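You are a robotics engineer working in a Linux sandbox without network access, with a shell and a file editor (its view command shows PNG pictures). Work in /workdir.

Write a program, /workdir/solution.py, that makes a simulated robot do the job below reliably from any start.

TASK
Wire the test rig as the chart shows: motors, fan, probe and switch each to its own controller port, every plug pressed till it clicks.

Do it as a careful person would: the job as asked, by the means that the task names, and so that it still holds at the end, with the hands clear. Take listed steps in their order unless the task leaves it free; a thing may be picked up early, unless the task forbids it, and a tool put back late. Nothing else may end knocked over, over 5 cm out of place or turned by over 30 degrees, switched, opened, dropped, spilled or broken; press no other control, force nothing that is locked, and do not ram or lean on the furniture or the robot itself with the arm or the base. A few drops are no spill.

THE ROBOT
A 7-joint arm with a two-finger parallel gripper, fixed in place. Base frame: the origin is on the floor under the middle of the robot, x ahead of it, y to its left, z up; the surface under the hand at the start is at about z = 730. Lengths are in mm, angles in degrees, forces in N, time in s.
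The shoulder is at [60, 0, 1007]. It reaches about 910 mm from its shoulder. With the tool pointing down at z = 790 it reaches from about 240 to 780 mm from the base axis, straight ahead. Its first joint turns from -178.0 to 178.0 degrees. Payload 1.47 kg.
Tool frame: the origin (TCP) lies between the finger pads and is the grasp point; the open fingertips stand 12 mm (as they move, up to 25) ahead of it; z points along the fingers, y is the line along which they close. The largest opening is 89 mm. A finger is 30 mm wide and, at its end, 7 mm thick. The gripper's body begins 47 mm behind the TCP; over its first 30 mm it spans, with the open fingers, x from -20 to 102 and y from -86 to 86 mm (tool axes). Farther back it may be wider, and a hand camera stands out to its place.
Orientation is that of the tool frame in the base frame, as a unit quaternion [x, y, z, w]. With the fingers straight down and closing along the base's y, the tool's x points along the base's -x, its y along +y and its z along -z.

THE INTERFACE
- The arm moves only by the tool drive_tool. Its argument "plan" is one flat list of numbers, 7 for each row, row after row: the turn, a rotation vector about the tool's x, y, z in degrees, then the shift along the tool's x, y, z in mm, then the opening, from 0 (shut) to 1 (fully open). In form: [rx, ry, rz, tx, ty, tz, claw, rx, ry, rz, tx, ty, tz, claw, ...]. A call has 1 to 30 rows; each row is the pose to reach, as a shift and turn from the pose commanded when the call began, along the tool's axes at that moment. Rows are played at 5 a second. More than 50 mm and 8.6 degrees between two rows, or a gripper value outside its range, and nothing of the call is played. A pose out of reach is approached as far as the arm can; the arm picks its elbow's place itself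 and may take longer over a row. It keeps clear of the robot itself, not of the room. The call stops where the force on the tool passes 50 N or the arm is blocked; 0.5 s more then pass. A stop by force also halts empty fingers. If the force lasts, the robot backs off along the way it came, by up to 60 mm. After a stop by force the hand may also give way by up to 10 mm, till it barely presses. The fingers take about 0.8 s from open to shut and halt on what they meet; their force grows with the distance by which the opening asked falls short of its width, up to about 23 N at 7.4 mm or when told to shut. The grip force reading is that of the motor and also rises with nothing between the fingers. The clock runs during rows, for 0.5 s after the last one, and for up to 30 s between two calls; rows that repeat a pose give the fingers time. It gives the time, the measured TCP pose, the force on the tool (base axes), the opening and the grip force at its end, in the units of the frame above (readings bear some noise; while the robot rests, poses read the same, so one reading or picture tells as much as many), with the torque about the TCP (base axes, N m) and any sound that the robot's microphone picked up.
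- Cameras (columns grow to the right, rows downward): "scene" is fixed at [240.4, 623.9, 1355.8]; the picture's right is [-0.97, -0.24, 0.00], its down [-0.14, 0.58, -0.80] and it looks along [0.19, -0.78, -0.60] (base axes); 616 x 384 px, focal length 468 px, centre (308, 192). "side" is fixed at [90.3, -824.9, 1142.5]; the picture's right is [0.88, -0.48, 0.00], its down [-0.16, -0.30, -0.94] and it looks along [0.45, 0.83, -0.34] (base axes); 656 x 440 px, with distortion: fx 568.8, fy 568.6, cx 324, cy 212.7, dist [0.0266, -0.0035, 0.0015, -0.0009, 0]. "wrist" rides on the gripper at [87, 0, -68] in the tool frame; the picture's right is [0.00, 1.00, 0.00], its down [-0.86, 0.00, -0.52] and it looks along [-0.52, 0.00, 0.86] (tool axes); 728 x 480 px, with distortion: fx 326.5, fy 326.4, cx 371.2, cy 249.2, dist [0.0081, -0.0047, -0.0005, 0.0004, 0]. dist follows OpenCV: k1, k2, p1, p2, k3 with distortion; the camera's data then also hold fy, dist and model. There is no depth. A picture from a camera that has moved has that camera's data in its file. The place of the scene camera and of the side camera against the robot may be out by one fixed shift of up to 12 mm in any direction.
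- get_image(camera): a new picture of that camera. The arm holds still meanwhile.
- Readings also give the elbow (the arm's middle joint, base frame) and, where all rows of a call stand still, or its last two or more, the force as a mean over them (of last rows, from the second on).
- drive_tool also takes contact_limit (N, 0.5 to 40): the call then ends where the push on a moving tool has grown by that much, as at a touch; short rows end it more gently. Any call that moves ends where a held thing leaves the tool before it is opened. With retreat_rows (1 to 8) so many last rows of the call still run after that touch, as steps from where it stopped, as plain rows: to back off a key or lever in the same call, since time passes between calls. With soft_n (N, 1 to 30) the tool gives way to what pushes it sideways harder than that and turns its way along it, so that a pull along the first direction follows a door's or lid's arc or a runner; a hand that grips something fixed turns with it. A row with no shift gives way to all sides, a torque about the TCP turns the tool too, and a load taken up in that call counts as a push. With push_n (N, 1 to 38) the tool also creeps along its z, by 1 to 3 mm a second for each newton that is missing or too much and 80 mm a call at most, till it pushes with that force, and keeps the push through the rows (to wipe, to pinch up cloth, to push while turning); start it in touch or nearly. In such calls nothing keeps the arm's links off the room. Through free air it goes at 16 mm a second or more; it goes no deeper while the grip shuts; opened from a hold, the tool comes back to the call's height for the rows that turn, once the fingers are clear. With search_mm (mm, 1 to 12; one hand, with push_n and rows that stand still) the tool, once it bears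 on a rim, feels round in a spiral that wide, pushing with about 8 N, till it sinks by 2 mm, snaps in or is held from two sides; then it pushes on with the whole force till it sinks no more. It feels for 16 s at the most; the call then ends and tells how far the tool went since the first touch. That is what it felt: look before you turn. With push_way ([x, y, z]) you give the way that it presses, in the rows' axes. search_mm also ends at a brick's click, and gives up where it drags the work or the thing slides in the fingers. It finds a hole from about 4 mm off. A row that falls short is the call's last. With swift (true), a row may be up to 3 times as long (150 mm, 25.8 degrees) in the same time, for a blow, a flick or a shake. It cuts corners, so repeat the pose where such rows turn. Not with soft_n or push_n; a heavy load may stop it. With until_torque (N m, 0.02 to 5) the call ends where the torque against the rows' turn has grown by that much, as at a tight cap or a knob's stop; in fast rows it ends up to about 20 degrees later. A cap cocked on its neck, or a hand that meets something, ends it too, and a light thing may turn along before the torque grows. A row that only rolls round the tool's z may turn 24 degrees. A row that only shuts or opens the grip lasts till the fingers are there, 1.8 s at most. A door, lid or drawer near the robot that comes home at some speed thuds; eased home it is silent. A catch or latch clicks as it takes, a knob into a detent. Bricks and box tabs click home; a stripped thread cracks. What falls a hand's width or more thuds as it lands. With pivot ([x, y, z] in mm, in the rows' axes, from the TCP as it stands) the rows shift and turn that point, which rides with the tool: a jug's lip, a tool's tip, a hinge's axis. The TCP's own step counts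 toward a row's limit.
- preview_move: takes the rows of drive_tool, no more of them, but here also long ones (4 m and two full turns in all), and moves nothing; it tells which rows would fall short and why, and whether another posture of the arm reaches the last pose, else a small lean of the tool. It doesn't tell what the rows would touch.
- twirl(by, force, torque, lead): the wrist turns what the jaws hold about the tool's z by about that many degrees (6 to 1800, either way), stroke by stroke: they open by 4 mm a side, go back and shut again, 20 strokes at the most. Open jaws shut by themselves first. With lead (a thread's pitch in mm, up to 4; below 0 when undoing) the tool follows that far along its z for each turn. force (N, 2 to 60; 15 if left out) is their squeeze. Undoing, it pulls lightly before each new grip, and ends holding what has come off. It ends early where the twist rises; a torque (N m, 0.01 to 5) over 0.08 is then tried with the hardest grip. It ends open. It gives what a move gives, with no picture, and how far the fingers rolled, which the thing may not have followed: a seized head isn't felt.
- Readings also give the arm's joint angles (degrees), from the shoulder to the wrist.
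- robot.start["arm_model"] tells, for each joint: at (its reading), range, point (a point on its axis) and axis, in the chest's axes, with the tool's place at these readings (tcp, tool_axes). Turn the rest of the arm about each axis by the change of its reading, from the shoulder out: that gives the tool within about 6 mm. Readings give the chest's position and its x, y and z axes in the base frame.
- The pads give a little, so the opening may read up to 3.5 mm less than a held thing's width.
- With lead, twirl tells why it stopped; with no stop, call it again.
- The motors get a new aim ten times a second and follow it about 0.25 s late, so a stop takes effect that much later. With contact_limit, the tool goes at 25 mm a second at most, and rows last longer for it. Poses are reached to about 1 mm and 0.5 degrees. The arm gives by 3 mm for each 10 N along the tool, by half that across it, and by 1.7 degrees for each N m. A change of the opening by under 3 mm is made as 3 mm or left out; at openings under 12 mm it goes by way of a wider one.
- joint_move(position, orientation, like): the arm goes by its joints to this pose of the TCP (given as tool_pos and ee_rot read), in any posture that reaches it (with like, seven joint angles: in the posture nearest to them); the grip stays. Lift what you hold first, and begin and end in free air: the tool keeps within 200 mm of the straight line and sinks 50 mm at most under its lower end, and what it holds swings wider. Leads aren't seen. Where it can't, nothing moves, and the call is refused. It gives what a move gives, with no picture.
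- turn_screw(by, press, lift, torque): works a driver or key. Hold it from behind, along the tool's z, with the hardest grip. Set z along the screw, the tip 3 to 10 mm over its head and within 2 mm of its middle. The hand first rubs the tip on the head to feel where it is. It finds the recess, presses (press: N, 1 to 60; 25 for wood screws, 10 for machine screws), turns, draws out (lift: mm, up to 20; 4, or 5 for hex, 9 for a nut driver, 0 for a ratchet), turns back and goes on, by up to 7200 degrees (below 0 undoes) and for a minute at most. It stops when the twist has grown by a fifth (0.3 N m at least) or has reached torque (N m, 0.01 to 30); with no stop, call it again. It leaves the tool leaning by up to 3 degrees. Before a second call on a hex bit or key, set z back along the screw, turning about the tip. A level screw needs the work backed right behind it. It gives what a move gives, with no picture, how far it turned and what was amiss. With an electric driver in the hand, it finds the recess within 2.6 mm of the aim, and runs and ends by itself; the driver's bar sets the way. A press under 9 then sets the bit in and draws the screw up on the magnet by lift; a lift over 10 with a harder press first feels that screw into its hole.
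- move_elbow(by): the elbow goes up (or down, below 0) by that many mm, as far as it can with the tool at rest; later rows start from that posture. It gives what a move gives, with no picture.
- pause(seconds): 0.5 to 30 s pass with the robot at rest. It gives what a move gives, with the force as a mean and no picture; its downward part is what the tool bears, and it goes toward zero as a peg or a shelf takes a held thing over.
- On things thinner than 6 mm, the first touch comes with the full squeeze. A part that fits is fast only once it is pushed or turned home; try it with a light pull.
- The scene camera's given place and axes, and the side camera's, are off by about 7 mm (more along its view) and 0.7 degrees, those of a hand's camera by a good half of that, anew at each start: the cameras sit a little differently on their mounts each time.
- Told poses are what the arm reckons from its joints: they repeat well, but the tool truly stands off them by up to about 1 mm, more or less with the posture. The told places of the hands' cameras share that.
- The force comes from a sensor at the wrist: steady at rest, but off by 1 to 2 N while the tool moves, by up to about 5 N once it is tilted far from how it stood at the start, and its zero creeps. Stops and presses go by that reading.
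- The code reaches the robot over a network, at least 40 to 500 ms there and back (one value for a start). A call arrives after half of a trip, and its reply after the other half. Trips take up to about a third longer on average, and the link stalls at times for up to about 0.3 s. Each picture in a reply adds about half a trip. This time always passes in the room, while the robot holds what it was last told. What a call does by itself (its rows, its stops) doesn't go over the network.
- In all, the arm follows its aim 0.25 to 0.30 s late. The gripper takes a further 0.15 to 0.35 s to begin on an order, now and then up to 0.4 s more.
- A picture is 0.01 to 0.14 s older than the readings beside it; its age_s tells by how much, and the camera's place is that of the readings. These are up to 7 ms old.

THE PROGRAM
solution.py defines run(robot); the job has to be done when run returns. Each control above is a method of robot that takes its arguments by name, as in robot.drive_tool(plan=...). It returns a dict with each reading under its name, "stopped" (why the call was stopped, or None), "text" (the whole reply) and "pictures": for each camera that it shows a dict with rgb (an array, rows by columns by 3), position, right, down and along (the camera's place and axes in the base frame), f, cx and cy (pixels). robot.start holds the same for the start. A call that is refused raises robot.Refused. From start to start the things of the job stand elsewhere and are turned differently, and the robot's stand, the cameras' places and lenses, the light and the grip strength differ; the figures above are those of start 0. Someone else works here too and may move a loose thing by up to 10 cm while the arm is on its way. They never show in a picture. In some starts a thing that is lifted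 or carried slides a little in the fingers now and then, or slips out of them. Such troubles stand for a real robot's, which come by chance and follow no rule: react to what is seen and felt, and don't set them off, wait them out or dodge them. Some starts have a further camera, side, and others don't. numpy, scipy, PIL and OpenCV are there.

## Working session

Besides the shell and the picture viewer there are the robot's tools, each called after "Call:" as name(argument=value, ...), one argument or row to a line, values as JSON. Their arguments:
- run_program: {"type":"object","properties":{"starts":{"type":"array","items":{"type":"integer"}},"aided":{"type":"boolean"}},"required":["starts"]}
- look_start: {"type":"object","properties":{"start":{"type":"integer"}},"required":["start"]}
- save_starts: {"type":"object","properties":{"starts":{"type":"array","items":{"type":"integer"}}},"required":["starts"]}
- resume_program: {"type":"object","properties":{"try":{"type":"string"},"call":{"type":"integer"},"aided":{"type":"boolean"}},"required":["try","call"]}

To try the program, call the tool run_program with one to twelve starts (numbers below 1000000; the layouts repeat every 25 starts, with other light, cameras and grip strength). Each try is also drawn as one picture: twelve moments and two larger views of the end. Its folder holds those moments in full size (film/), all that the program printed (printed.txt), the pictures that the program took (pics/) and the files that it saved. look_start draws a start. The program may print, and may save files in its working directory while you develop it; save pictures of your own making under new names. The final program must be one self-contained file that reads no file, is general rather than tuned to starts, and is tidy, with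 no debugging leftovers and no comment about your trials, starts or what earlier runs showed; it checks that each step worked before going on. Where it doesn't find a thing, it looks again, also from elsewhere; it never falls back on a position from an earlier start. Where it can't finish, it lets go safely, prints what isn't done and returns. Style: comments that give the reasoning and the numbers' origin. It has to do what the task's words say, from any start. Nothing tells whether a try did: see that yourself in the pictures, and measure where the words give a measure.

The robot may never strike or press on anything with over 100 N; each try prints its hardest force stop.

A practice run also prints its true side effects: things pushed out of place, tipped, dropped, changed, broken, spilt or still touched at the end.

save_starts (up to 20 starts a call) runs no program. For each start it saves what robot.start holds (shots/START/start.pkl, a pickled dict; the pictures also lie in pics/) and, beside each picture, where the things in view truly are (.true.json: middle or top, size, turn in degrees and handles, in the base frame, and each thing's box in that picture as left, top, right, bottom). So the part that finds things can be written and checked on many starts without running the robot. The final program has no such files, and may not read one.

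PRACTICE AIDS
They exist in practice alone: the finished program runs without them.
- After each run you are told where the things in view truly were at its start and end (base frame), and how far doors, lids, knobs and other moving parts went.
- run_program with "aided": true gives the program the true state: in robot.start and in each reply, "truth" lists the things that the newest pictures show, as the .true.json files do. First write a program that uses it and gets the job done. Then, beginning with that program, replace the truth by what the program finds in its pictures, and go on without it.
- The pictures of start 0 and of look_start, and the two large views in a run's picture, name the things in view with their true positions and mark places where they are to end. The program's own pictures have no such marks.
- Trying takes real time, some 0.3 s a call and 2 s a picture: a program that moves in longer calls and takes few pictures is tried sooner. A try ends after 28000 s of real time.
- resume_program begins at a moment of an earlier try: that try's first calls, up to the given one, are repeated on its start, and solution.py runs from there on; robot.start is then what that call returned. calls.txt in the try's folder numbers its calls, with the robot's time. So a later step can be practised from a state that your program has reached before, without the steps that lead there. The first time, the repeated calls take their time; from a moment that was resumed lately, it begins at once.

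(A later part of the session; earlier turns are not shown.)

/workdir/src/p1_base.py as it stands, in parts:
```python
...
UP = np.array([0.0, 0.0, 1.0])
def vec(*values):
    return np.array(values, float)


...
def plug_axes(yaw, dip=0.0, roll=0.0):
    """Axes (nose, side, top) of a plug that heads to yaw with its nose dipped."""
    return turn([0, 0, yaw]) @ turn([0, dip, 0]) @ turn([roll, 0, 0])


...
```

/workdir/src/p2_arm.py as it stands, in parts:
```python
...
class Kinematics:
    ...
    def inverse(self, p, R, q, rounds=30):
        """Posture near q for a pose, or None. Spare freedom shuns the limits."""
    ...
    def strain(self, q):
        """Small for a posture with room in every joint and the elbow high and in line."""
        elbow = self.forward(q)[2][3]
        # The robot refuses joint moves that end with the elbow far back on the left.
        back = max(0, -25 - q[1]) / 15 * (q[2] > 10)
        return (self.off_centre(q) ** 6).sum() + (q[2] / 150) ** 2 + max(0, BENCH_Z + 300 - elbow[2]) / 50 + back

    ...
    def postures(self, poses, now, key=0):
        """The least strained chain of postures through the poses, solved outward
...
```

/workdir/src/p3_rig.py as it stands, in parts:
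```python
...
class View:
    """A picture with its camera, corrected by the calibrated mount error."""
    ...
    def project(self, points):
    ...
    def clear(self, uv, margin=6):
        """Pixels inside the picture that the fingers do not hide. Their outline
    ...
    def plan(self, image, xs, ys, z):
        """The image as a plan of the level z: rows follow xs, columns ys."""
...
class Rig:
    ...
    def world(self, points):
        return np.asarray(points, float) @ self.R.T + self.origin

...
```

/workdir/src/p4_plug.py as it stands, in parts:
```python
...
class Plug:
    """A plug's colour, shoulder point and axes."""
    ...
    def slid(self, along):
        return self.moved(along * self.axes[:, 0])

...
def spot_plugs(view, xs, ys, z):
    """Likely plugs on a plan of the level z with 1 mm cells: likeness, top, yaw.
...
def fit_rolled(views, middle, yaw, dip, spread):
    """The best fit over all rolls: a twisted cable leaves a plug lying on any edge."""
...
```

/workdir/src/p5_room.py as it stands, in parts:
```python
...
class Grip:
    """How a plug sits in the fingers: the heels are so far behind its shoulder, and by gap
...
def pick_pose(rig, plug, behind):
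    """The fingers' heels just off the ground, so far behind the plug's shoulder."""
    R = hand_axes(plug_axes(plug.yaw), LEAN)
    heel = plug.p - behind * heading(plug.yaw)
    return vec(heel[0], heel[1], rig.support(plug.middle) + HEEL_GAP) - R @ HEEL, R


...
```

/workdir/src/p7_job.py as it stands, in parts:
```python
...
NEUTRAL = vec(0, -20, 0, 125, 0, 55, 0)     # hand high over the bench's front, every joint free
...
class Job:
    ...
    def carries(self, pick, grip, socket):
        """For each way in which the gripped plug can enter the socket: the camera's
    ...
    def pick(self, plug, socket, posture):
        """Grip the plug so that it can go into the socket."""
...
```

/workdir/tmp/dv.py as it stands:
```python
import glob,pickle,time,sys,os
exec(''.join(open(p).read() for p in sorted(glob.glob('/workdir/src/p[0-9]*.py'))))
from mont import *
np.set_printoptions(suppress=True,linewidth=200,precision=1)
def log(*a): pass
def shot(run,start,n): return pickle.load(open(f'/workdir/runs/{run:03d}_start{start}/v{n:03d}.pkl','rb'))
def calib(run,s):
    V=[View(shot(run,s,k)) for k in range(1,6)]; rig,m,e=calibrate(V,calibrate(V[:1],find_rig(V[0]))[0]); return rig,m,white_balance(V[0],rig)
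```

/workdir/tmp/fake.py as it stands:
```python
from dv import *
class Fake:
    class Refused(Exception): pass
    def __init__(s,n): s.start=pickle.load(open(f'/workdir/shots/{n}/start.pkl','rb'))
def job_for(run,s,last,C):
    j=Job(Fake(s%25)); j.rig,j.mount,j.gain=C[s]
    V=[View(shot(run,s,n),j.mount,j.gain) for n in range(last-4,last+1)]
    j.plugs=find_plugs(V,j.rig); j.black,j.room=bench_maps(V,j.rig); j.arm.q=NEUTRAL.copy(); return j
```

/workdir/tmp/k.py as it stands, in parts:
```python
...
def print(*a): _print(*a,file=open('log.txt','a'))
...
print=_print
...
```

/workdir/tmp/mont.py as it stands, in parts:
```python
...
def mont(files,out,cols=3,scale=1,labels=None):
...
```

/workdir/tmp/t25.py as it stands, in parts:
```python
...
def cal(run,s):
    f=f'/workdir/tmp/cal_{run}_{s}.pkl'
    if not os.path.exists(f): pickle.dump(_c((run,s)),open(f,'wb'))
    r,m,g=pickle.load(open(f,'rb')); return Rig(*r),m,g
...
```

```bash
cd /workdir && cat > tmp/t34.py <<'EOF'
from cases import *
j=Job(Fake(14)); j.rig=cal(21,14)[0]; j.arm.q=NEUTRAL.copy(); K=j.kinematics
for x,y,yaw in ((-160,-240,210),(-160,-320,180),(-100,-320,255)):
    plug=Plug('red',j.rig.world((x,y,5)),plug_axes(yaw)).slid(8); socket=(122,-28,34); pick=pick_pose(j.rig,plug,12)
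    q=K.postures([pick],NEUTRAL)[0][0]; print(x,y,yaw,q.round())
    for f,poses in j.carries(pick,Grip(12,False),socket):
        for p,R in poses:
            n=K.inverse(p,R,q,20); n2=K.inverse(p,R,q,60)
            print('   ',p.round(),None if n is None else n.round(),None if n2 is None else n2.round(), None if n2 is None else round(K.strain(n2),1))
            if n2 is not None: q=n2
        print('  alone',K.postures([poses[-2]],NEUTRAL))
EOF
cd tmp && python t34.py
```

```text
-160 -240 210 [ 24.  59. -51. 111.  -6.  66. 128.]
    [ 354. -296.  801.] [ 29.  56. -57. 113.  -6.  69. 125.] [ 29.  57. -58. 113.  -5.  69. 124.] 0.4
    [ 383. -271.  843.] [ 38.  23. -73. 130.   9.  50. 108.] [ 43.  32. -79. 130.  20.  53. 100.] 0.3
    [ 422. -239.  885.] [  60.   13. -106.  138.   54.   52.   68.] [  52.   22. -100.  137.   61.   59.   63.] 0.5
    [ 511. -166.  970.] [  73.   38. -111.  131.   68.   64.   94.] [  72.   38. -111.  131.   68.   64.   94.] 0.7
    [599. -94. 970.] [ 73.  44. -98. 123.  71.  54. 123.] [ 74.  42. -97. 123.  69.  52. 124.] 0.6
    [599. -94. 791.] [ 52.  44. -63. 125.  95.  34. 103.] [ 52.  43. -62. 125.  95.  33. 102.] 0.4
  alone ([array([  85.2,  -54.1,  -80.8,  122.7,  -70.3,   53.7, -146.3])], np.float64(0.9653144469693651))
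-160 -320 180 [-18.  67. -30.  69. -11.  98. 140.]
    [ 356. -385.  801.] [-13.  64. -38.  71.  -7. 100. 135.] [-11.  66. -42.  71.  -4.  99. 133.] 0.6
    [ 385. -350.  843.] [  6.  31. -54. 112.  14.  62. 126.] [ 16.  43. -69. 111.  29.  67. 115.] 0.3
    [ 424. -303.  885.] [  55.    8. -100.  139.   55.   34.   92.] [ 47.  22. -95. 137.  68.  45.  85.] 0.5
    [ 512. -199.  970.] [  72.   37. -109.  132.   67.   56.  107.] [  70.   39. -109.  132.   69.   58.  107.] 0.7
    [599. -94. 970.] [ 73.  43. -98. 123.  70.  53. 124.] [ 74.  42. -97. 123.  69.  52. 124.] 0.6
    [599. -94. 791.] [ 52.  44. -63. 125.  95.  34. 103.] [ 52.  43. -62. 125.  95.  33. 102.] 0.4
  alone ([array([  85.2,  -54.1,  -80.8,  122.7,  -70.3,   53.7, -146.3])], np.float64(0.9653144469688383))
-100 -320 255 [-35.  34.   9. 125. -92.  64. 156.]
    [ 402. -367.  801.] [-34.  26.   8. 128. -89.  63. 150.] [-29.  26.   3. 128. -87.  61. 150.] 0.5
    [ 426. -334.  843.] [-47.  12.  10. 127. -29.  38.  90.] [-46.  12.   8. 127. -29.  38.  89.] 0.1
    [ 457. -290.  885.] [-60.  21.  15. 106.  20.  70.  50.] [-58.  21.  13. 106.  21.  70.  50.] 0.0
    [ 528. -192.  970.] [-50.   0.  18. 121.  33.  53.  92.] [-49.   0.  17. 121.  33.  53.  92.] 0.0
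    [599. -94. 970.] [-46.  -1.  35. 128.  13.  26. 159.] [-55.  -1.  44. 128.  13.  26. 159.] 0.9
    [599. -94. 791.] [ 38.  32. -45. 125.  87.  20. 102.] [ 51.  43. -62. 125.  95.  33. 102.] 0.4
  alone ([array([  85.2,  -54.1,  -80.8,  122.7,  -70.3,   53.7, -146.3])], np.float64(0.9653144469684882))
```

```bash
cd /workdir && cat > tmp/t34.py <<'EOF'
from cases import *
j=Job(Fake(14)); j.rig=cal(21,14)[0]; j.arm.q=NEUTRAL.copy(); K=j.kinematics
for x,y,yaw in ((-160,-240,210),(-160,-320,180)):
    plug=Plug('red',j.rig.world((x,y,5)),plug_axes(yaw)).slid(8); socket=(122,-28,34); pick=pick_pose(j.rig,plug,12)
    q=K.postures([pick],NEUTRAL)[0][0]; print(x,y,yaw,q.round(), K.inverse(pick[0]+110*UP,pick[1],q,20))
    for f,poses in j.carries(pick,Grip(12,False),socket):
        for p,R in poses:
            n=K.inverse(p,R,q,20)
            print('   ',p.round(),None if n is None else n.round(), None if n is None else round(K.strain(n),1))
            if n is not None: q=n
EOF
cd tmp && python t34.py
```

```text
-160 -240 210 [ 24.  59. -51. 111.  -6.  66. 128.] [ 33.7  50.5 -64.1 114.   -9.1  74.2 121.1]
    [ 354. -296.  801.] [ 29.  56. -57. 113.  -6.  69. 125.] 0.4
    [ 383. -271.  843.] [ 37.  22. -73. 130.   7.  50. 110.] 0.3
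    [ 422. -239.  885.] [ 38. -25. -80. 142.   4.  34. 103.] 0.5
    [ 511. -166.  970.] [ 15. -14. -39. 137.  16.  33. 128.] 0.3
    [599. -94. 970.] [ 12.  -1. -23. 128.  11.  25. 161.] 0.9
    [599. -94. 791.] [ 41.  34. -48. 125.  88.  22. 102.] 0.5
-160 -320 180 [-18.  67. -30.  69. -11.  98. 140.] [-10.6  58.5 -40.9  72.1  -9.4 103.9 131.2]
    [ 356. -385.  801.] [-13.  64. -38.  71.  -7. 100. 135.] 0.5
    [ 385. -350.  843.] [  2.  28. -49. 112.  10.  62. 128.] 0.3
    [ 424. -303.  885.] [  8.  -3. -52. 140.  41.  26. 102.] 0.4
    [ 512. -199.  970.] [ -7. -11. -19. 137.  18.  29. 139.] 0.5
    [599. -94. 970.] [ -7.  -1.  -4. 128.  11.  25. 160.] 0.9
    [599. -94. 791.] [ 40.  33. -47. 125.  88.  22. 102.] 0.5
```

```bash
cd /workdir/tmp && cat > t35.py <<'EOF'
from t25 import *
rig,m,g=cal(21,15); L=[]
P=vec(345.5,-244.8,734.3)
V=[View(shot(21,15,n),m,g) for n in range(39,51)]
for n,v in zip(range(39,51),V):
    u=v.project(P[None])[0]
    if v.clear(u[None],5)[0]:
        x,y=u.astype(int); im=np.pad(shot(21,15,n)['rgb'],((50,50),(50,50),(0,0)))[y:y+100,x:x+100]; im=cv2.resize(im,None,fx=3.5,fy=3.5,interpolation=cv2.INTER_CUBIC); cv2.putText(im,str(n),(5,20),0,.7,(255,0,255),2); L.append(im)
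        xs,ys=(c+np.arange(-60,60.) for c in P[:2]); print(n,[(round(float(s),2),t.round(),y) for s,t,y in spot_plugs(v,xs,ys,740) if np.linalg.norm(t-P)<25])
mont(L,'a.png',cols=4)
pl=fit_rolled(V,P,-130,0,vec(6,6,6,40,40,40)); print(pl)
EOF
python t35.py
```

```text
39 [(1.0, array([ 340., -250.,  740.]), np.float64(210.0))]
40 [(0.99, array([ 340., -249.,  740.]), np.float64(210.0))]
44 [(0.45, array([ 340., -249.,  740.]), np.float64(200.0))]
45 [(0.98, array([ 340., -250.,  740.]), np.float64(210.0))]
48 [(0.99, array([ 340., -250.,  740.]), np.float64(210.0))]
49 [(0.94, array([ 340., -251.,  740.]), np.float64(210.0))]
<black [ 345.4 -244.4  735. ] y-133 d1 r-2 s0.59>
```

View /workdir/tmp/a.png

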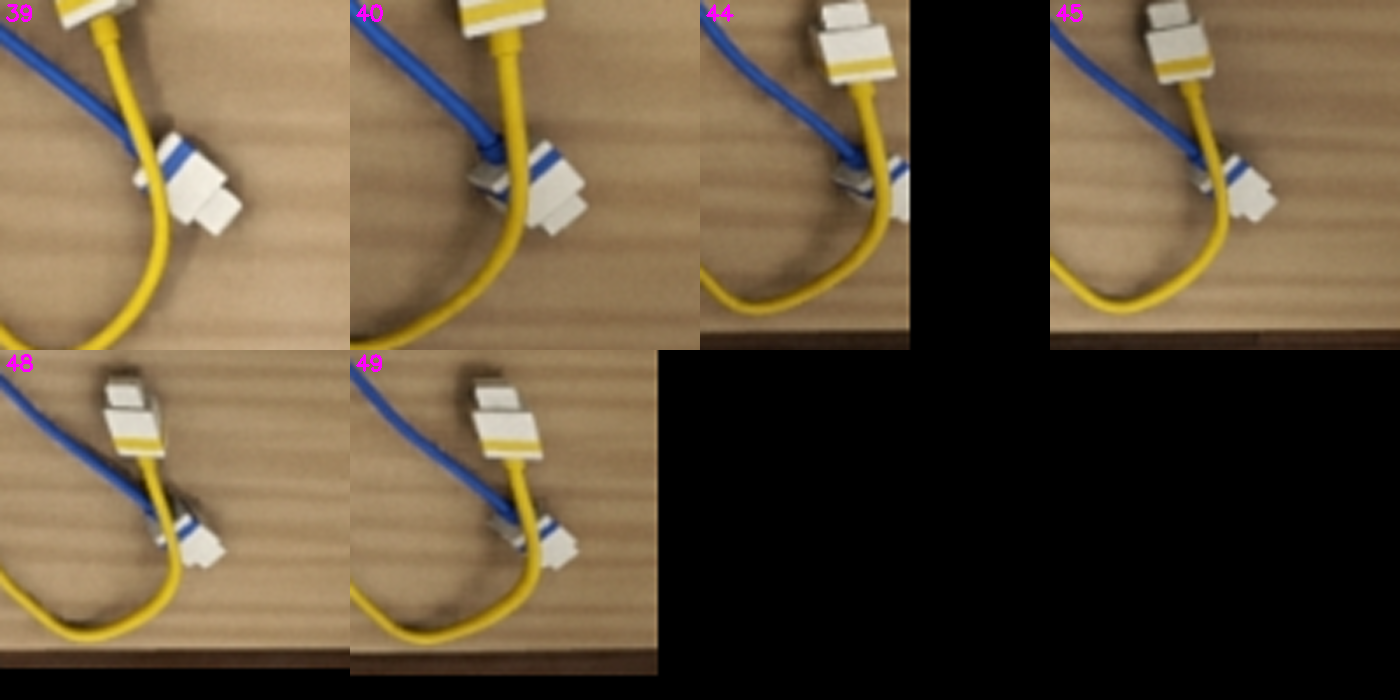

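```bash
cd /workdir/tmp && cat > t36.py <<'EOF'
from t25 import *
L=[]
for s in range(13,25):
    rig,m,g=cal(21,s); V=[View(shot(21,s,n),m,g) for n in (7,10,11)]
    xs=rig.origin[0]+np.arange(-280,-20,.8); ys=rig.origin[1]+np.arange(-340,290,.8)
    out=np.zeros((len(xs),len(ys),3)); best=np.full(out.shape[:2],1e9)
    for v in V:
        p,seen=v.plan(v.rgb,xs,ys,733); d=np.hypot(xs[:,None]-v.position[0],ys[None]-v.position[1])+1e6*~seen
        out[d<best]=p[d<best]; best=np.minimum(best,d)
    im=np.ascontiguousarray(np.clip(out[::-1,::-1],0,255).astype(np.uint8)); cv2.putText(im,str(s),(5,20),0,.7,(255,0,255),2); L.append(im)
mont(L,'a.png',cols=2)
EOF
python t36.py
```

```text
(no output)
```

View /workdir/tmp/a.png

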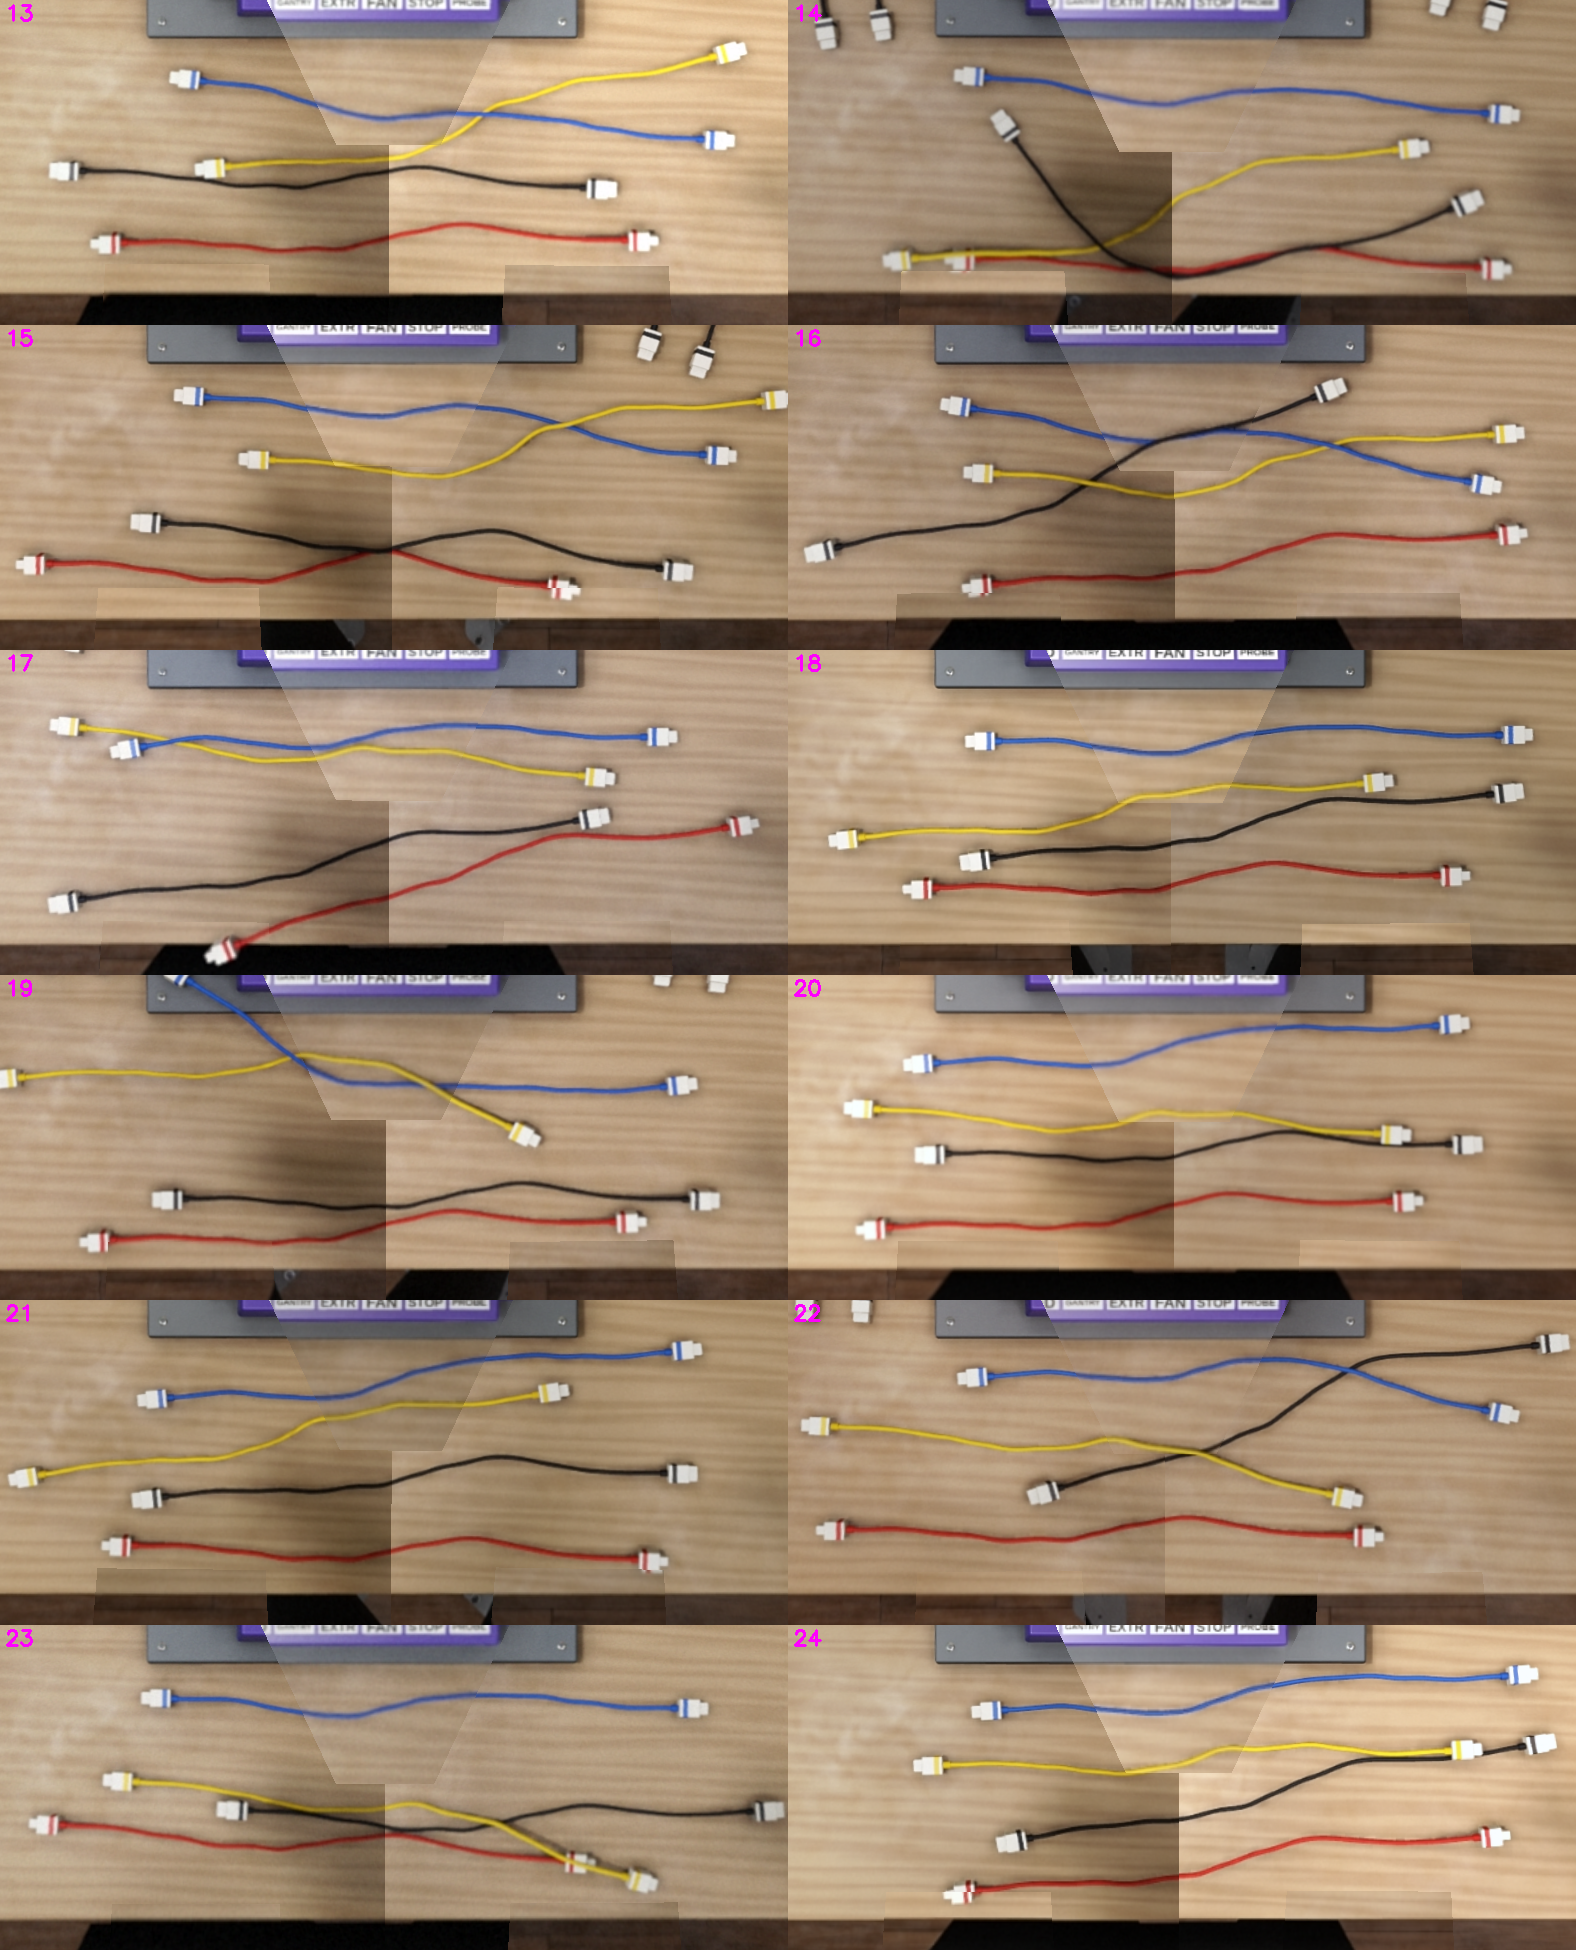

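```bash
cd /workdir && wc -l src/*.py && cat src/p1_base.py src/p2_arm.py
```

```text
   12 src/dev.py
   83 src/p1_base.py
  161 src/p2_arm.py
  261 src/p3_rig.py
  309 src/p4_plug.py
  176 src/p5_room.py
   89 src/p6_insert.py
  555 src/p7_job.py
 1646 total
import re
from itertools import islice, product

import cv2
import numpy as np
from scipy.ndimage import gaussian_filter, map_coordinates
from scipy.optimize import least_squares
from scipy.spatial.transform import Rotation

# ---------------------------------------------------------------- geometry

UP = np.array([0.0, 0.0, 1.0])


def vec(*values):
    return np.array(values, float)


def unit(v):
    return v / np.linalg.norm(v)


def heading(degrees):
    """Level unit vector, turned from the base's x."""
    return vec(np.cos(np.radians(degrees)), np.sin(np.radians(degrees)), 0)


def bearing(v):
    return np.degrees(np.arctan2(v[1], v[0]))


def wrap(degrees):
    return (degrees + 180) % 360 - 180


def turn(rotvec):
    """Rotation matrix of a rotation vector in degrees."""
    return cv2.Rodrigues(np.radians(np.array(rotvec, float)))[0]


def turn_of(R):
    return Rotation.from_matrix(R).as_rotvec(degrees=True)


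def plug_axes(yaw, dip=0.0, roll=0.0):
    """Axes (nose, side, top) of a plug that heads to yaw with its nose dipped."""
    return turn([0, 0, yaw]) @ turn([0, dip, 0]) @ turn([roll, 0, 0])


def hand_axes(axes, lean):
    """Tool axes for a grip on a plug's sides. With lean 0 the fingers point at
    its top face, with 90 along its nose; the camera is on the side of the top."""
    c, s = np.cos(np.radians(lean)), np.sin(np.radians(lean))
    return axes @ np.array([[c, 0, s], [0, -1, 0], [s, 0, -c]])


# ------------------------------------------------- the things (measured, mm)

# Rig frame: origin on the bench under the middle of the controller's row of
# ports, x toward the devices, y along the row. Sizes were triangulated from
# hand-camera pictures.
BENCH_Z = 730.0
PLATE_TOP, CONTROLLER_TOP = 12.0, 38.0
NOSE_WIDTH = {"black": 12.0, "red": 7.0, "blue": 9.5, "yellow": 9.5}

# The chart: device -> lead colour, controller port, device socket (mouths).
WIRING = {
    "extruder motor": ("black", (0, 16, 40), (122, 140, 62)),    # port EXTR
    "cooling fan": ("red", (0, -16, 40), (122, 84, 34)),         # port FAN
    "bed motor": ("black", (0, 80, 40), (122, 28, 62)),          # port BED
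    "height probe": ("blue", (0, -80, 40), (122, -28, 34)),      # port PROBE
    "gantry motor": ("black", (0, 48, 40), (122, -84, 62)),      # port GANTRY
    "end switch": ("yellow", (0, -48, 40), (122, -140, 34)),     # port STOP
}

# Plug frame: origin in the middle of the shoulder, x along the nose.
BODY_LENGTH, BODY_WIDTH, BODY_HEIGHT, NOSE_LENGTH = 16.0, 14.0, 10.0, 7.0
LEAD_LENGTH = 400.0


# The hand: tool frame.
FULL_OPENING = 89.0
CAMERA = vec(87, 0, -68)


# ---------------------------------------------------------------- the arm

class Trouble(Exception):
    """A step did not work; the job tries again from a fresh look."""


class Awkward(Trouble):
    """A plug cannot be gripped as it lies."""


class Kinematics:
    """The arm's joints. Postures are chosen here, because a chain of straight
    moves would wind the wrist up against its limits."""

    def __init__(self, start):
        model = start["arm_model"]
        chest, axes = vec(*start["chest position"]), np.array(start["chest axes"], float)
        self.zero = np.array(model["at"], float)
        self.points = model["point"] @ axes + chest
        self.axes = np.array([unit(a) for a in model["axis"] @ axes])
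        self.tcp = model["tcp"] @ axes + chest
        self.R = Rotation.from_matrix((model["tool_axes"] @ axes).T).as_matrix()
        self.low, self.high = np.array(model["range"], float).T + [[4], [-4]]
        # Elbow and wrist stay bent one way and short of folding onto themselves.
        self.low[[3, 5]], self.high[[1, 3, 5]] = (8, 10), (85, 176, 140)

    def forward(self, q):
        """TCP, tool axes, and a point and the direction of each joint's axis."""
        R, shift = np.eye(3), np.zeros(3)
        points, axes = np.zeros((7, 3)), np.zeros((7, 3))
        for i, angle in enumerate(q - self.zero):
            points[i], axes[i] = R @ self.points[i] + shift, R @ self.axes[i]
            R = R @ turn(angle * self.axes[i])
            shift = points[i] - R @ self.points[i]
        return R @ self.tcp + shift, R @ self.R, points, axes

    def off_centre(self, q):
        return (2 * q - self.low - self.high) / (self.high - self.low)

    def inverse(self, p, R, q, rounds=30):
        """Posture near q for a pose, or None. Spare freedom shuns the limits."""
        for k in range(rounds):
            tcp, now, points, axes = self.forward(q)
            error = np.r_[(p - tcp) / 300, cv2.Rodrigues(R @ now.T)[0].ravel()]
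            J = np.r_[np.cross(axes, tcp - points).T / 300, axes.T]
            pull = -0.3 * self.off_centre(q) ** 5 * (k < rounds - 6)
            free = np.ones(7)
            for _ in range(2):
                Jf = J * free
                inverse = Jf.T @ np.linalg.inv(Jf @ Jf.T + 1e-4 * np.eye(6))
                step = inverse @ error + pull * free - inverse @ (Jf @ pull)
                free = free * ~(((q <= self.low) & (step < 0)) | ((q >= self.high) & (step > 0)))
            q = np.clip(q + np.degrees(step * min(1, 0.4 / (abs(step).max() + 1e-9))), self.low, self.high)
        return q if np.linalg.norm(error) < 0.003 else None

    def strain(self, q):
        """Small for a posture with room in every joint and the elbow high and in line."""
        elbow = self.forward(q)[2][3]
        # The robot refuses joint moves that end with the elbow far back on the left.
        back = max(0, -25 - q[1]) / 15 * (q[2] > 10)
        return (self.off_centre(q) ** 6).sum() + (q[2] / 150) ** 2 + max(0, BENCH_Z + 300 - elbow[2]) / 50 + back

    def follow(self, poses, q):
        """The unbroken chain of postures that leads on from q through the poses, or None."""
        chain = [q]
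        for pose in poses:
            q = self.inverse(*pose, chain[-1], 20)
            if q is None or abs(q - chain[-1]).max() > 75:
                return None
            chain.append(q)
        return chain[1:]

    def postures(self, poses, now, key=0):
        """The least strained chain of postures through the poses, solved outward
        from the one numbered key, and its cost; None and infinity if there is none."""
        az = bearing(poses[key][0])
        seeds = [now, vec(az, 0, 0, 120, 0, 60, 0)]
        for s in (1, -1):
            seeds += [vec(az, 20, 0, 120, -s * 90, 70, s * 150),
                      vec(az + s * 50, 50, -s * 50, 120, -s * 30, 60, s * 140),
                      vec(az - s * 40, 50, s * 50, 100, -s * 50, 120, s * 160)]
        best, tried = (None, np.inf), []
        for seed in seeds:
            q = self.inverse(*poses[key], seed, 36)
            if q is None or any(abs(q - other).max() < 12 for other in tried):
                continue
            tried.append(q)
            after = self.follow(poses[key + 1:], q)
            before = None if after is None else self.follow(poses[:key][::-1], q)
            if before is not None:
                chain = before[::-1] + [q] + after
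                cost = max(map(self.strain, chain)) + abs(chain[0] - now).max() / 600
                if cost < min(best[1], 4.5):
                    best = (chain, cost)
        return best


class Arm:
    """Moves in base coordinates, and the newest readings."""

    def __init__(self, robot):
        self.robot = robot
        self.kinematics = Kinematics(robot.start)
        self.sounds = []
        self.note(robot.start)
        self.claw = min(1.0, self.opening / FULL_OPENING)

    def note(self, reply):
        self.p = vec(*reply["tool_pos"])
        self.R = Rotation.from_quat(reply["ee_rot"]).as_matrix()
        self.q = vec(*reply["joint angles"])
        self.force = vec(*reply["contact_force"])
        self.opening = reply["opening"]
        self.stopped = reply.get("stopped")
        self.touched = "force" in (self.stopped or "")
        self.time = reply["time"]  #dev
        self.sounds += re.findall(r"snap|pop", str(reply.get("heard")))
        log("   t%.0f" % reply["time"], self.p, "F", self.force, "op", self.opening, "q", self.q.round().astype(int), reply.get("heard") or "", (self.stopped or "")[:50])  #dev

    def shift(self, by, turned=(0, 0, 0), step=30.0, hold=0, **options):
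        """Straight move in rows of at most step mm and 7 degrees. False if stopped."""
        whole = np.r_[self.R.T @ turned, self.R.T @ by]
        rows = max(1, int(np.ceil(max(np.linalg.norm(by) / step, np.linalg.norm(turned) / 7))))
        rows = min(rows, 30 - hold)
        plan = [[*(whole * min(k + 1, rows) / rows), self.claw] for k in range(rows + hold)]
        self.note(self.robot.drive_tool(plan=np.ravel(plan).tolist(), **options))
        return not self.stopped

    def move(self, p, R=None, **options):
        """Measured from where the tool is, so each move also takes out the last one's error."""
        return self.shift(p - self.p, turn_of((self.R if R is None else R) @ self.R.T), **options)

    def grip(self, opening):
        if opening / FULL_OPENING != self.claw:
            self.claw = opening / FULL_OPENING
            self.shift(np.zeros(3), hold=3)

    def swing(self, q):
        """By the joints to the posture q. If that is refused, the tool follows
        the same way in straight pieces, which ends near that posture too."""
        p, R = self.kinematics.forward(q)[:2]
        try:
            self.note(self.robot.joint_move(position=p.tolist(), like=q.tolist(),
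                                            orientation=Rotation.from_matrix(R).as_quat().tolist()))
        except self.robot.Refused:
            log("refused", q)  #dev
            start, pieces = self.q, int(abs(q - self.q).max() / 35) + 1
            for k in range(1, pieces + 1):
                self.move(*self.kinematics.forward(start + (q - start) * k / pieces)[:2], step=20)
                if self.stopped:
                    break
        if self.stopped:
            raise Trouble("the arm met something on its way")

    def picture(self):
        reply = self.robot.get_image(camera="wrist")
        shot = {**reply["pictures"]["wrist"], "tcp": self.p, "tool": self.R, "opening": self.opening}
        keep(shot, reply)  #dev
        return shot
```

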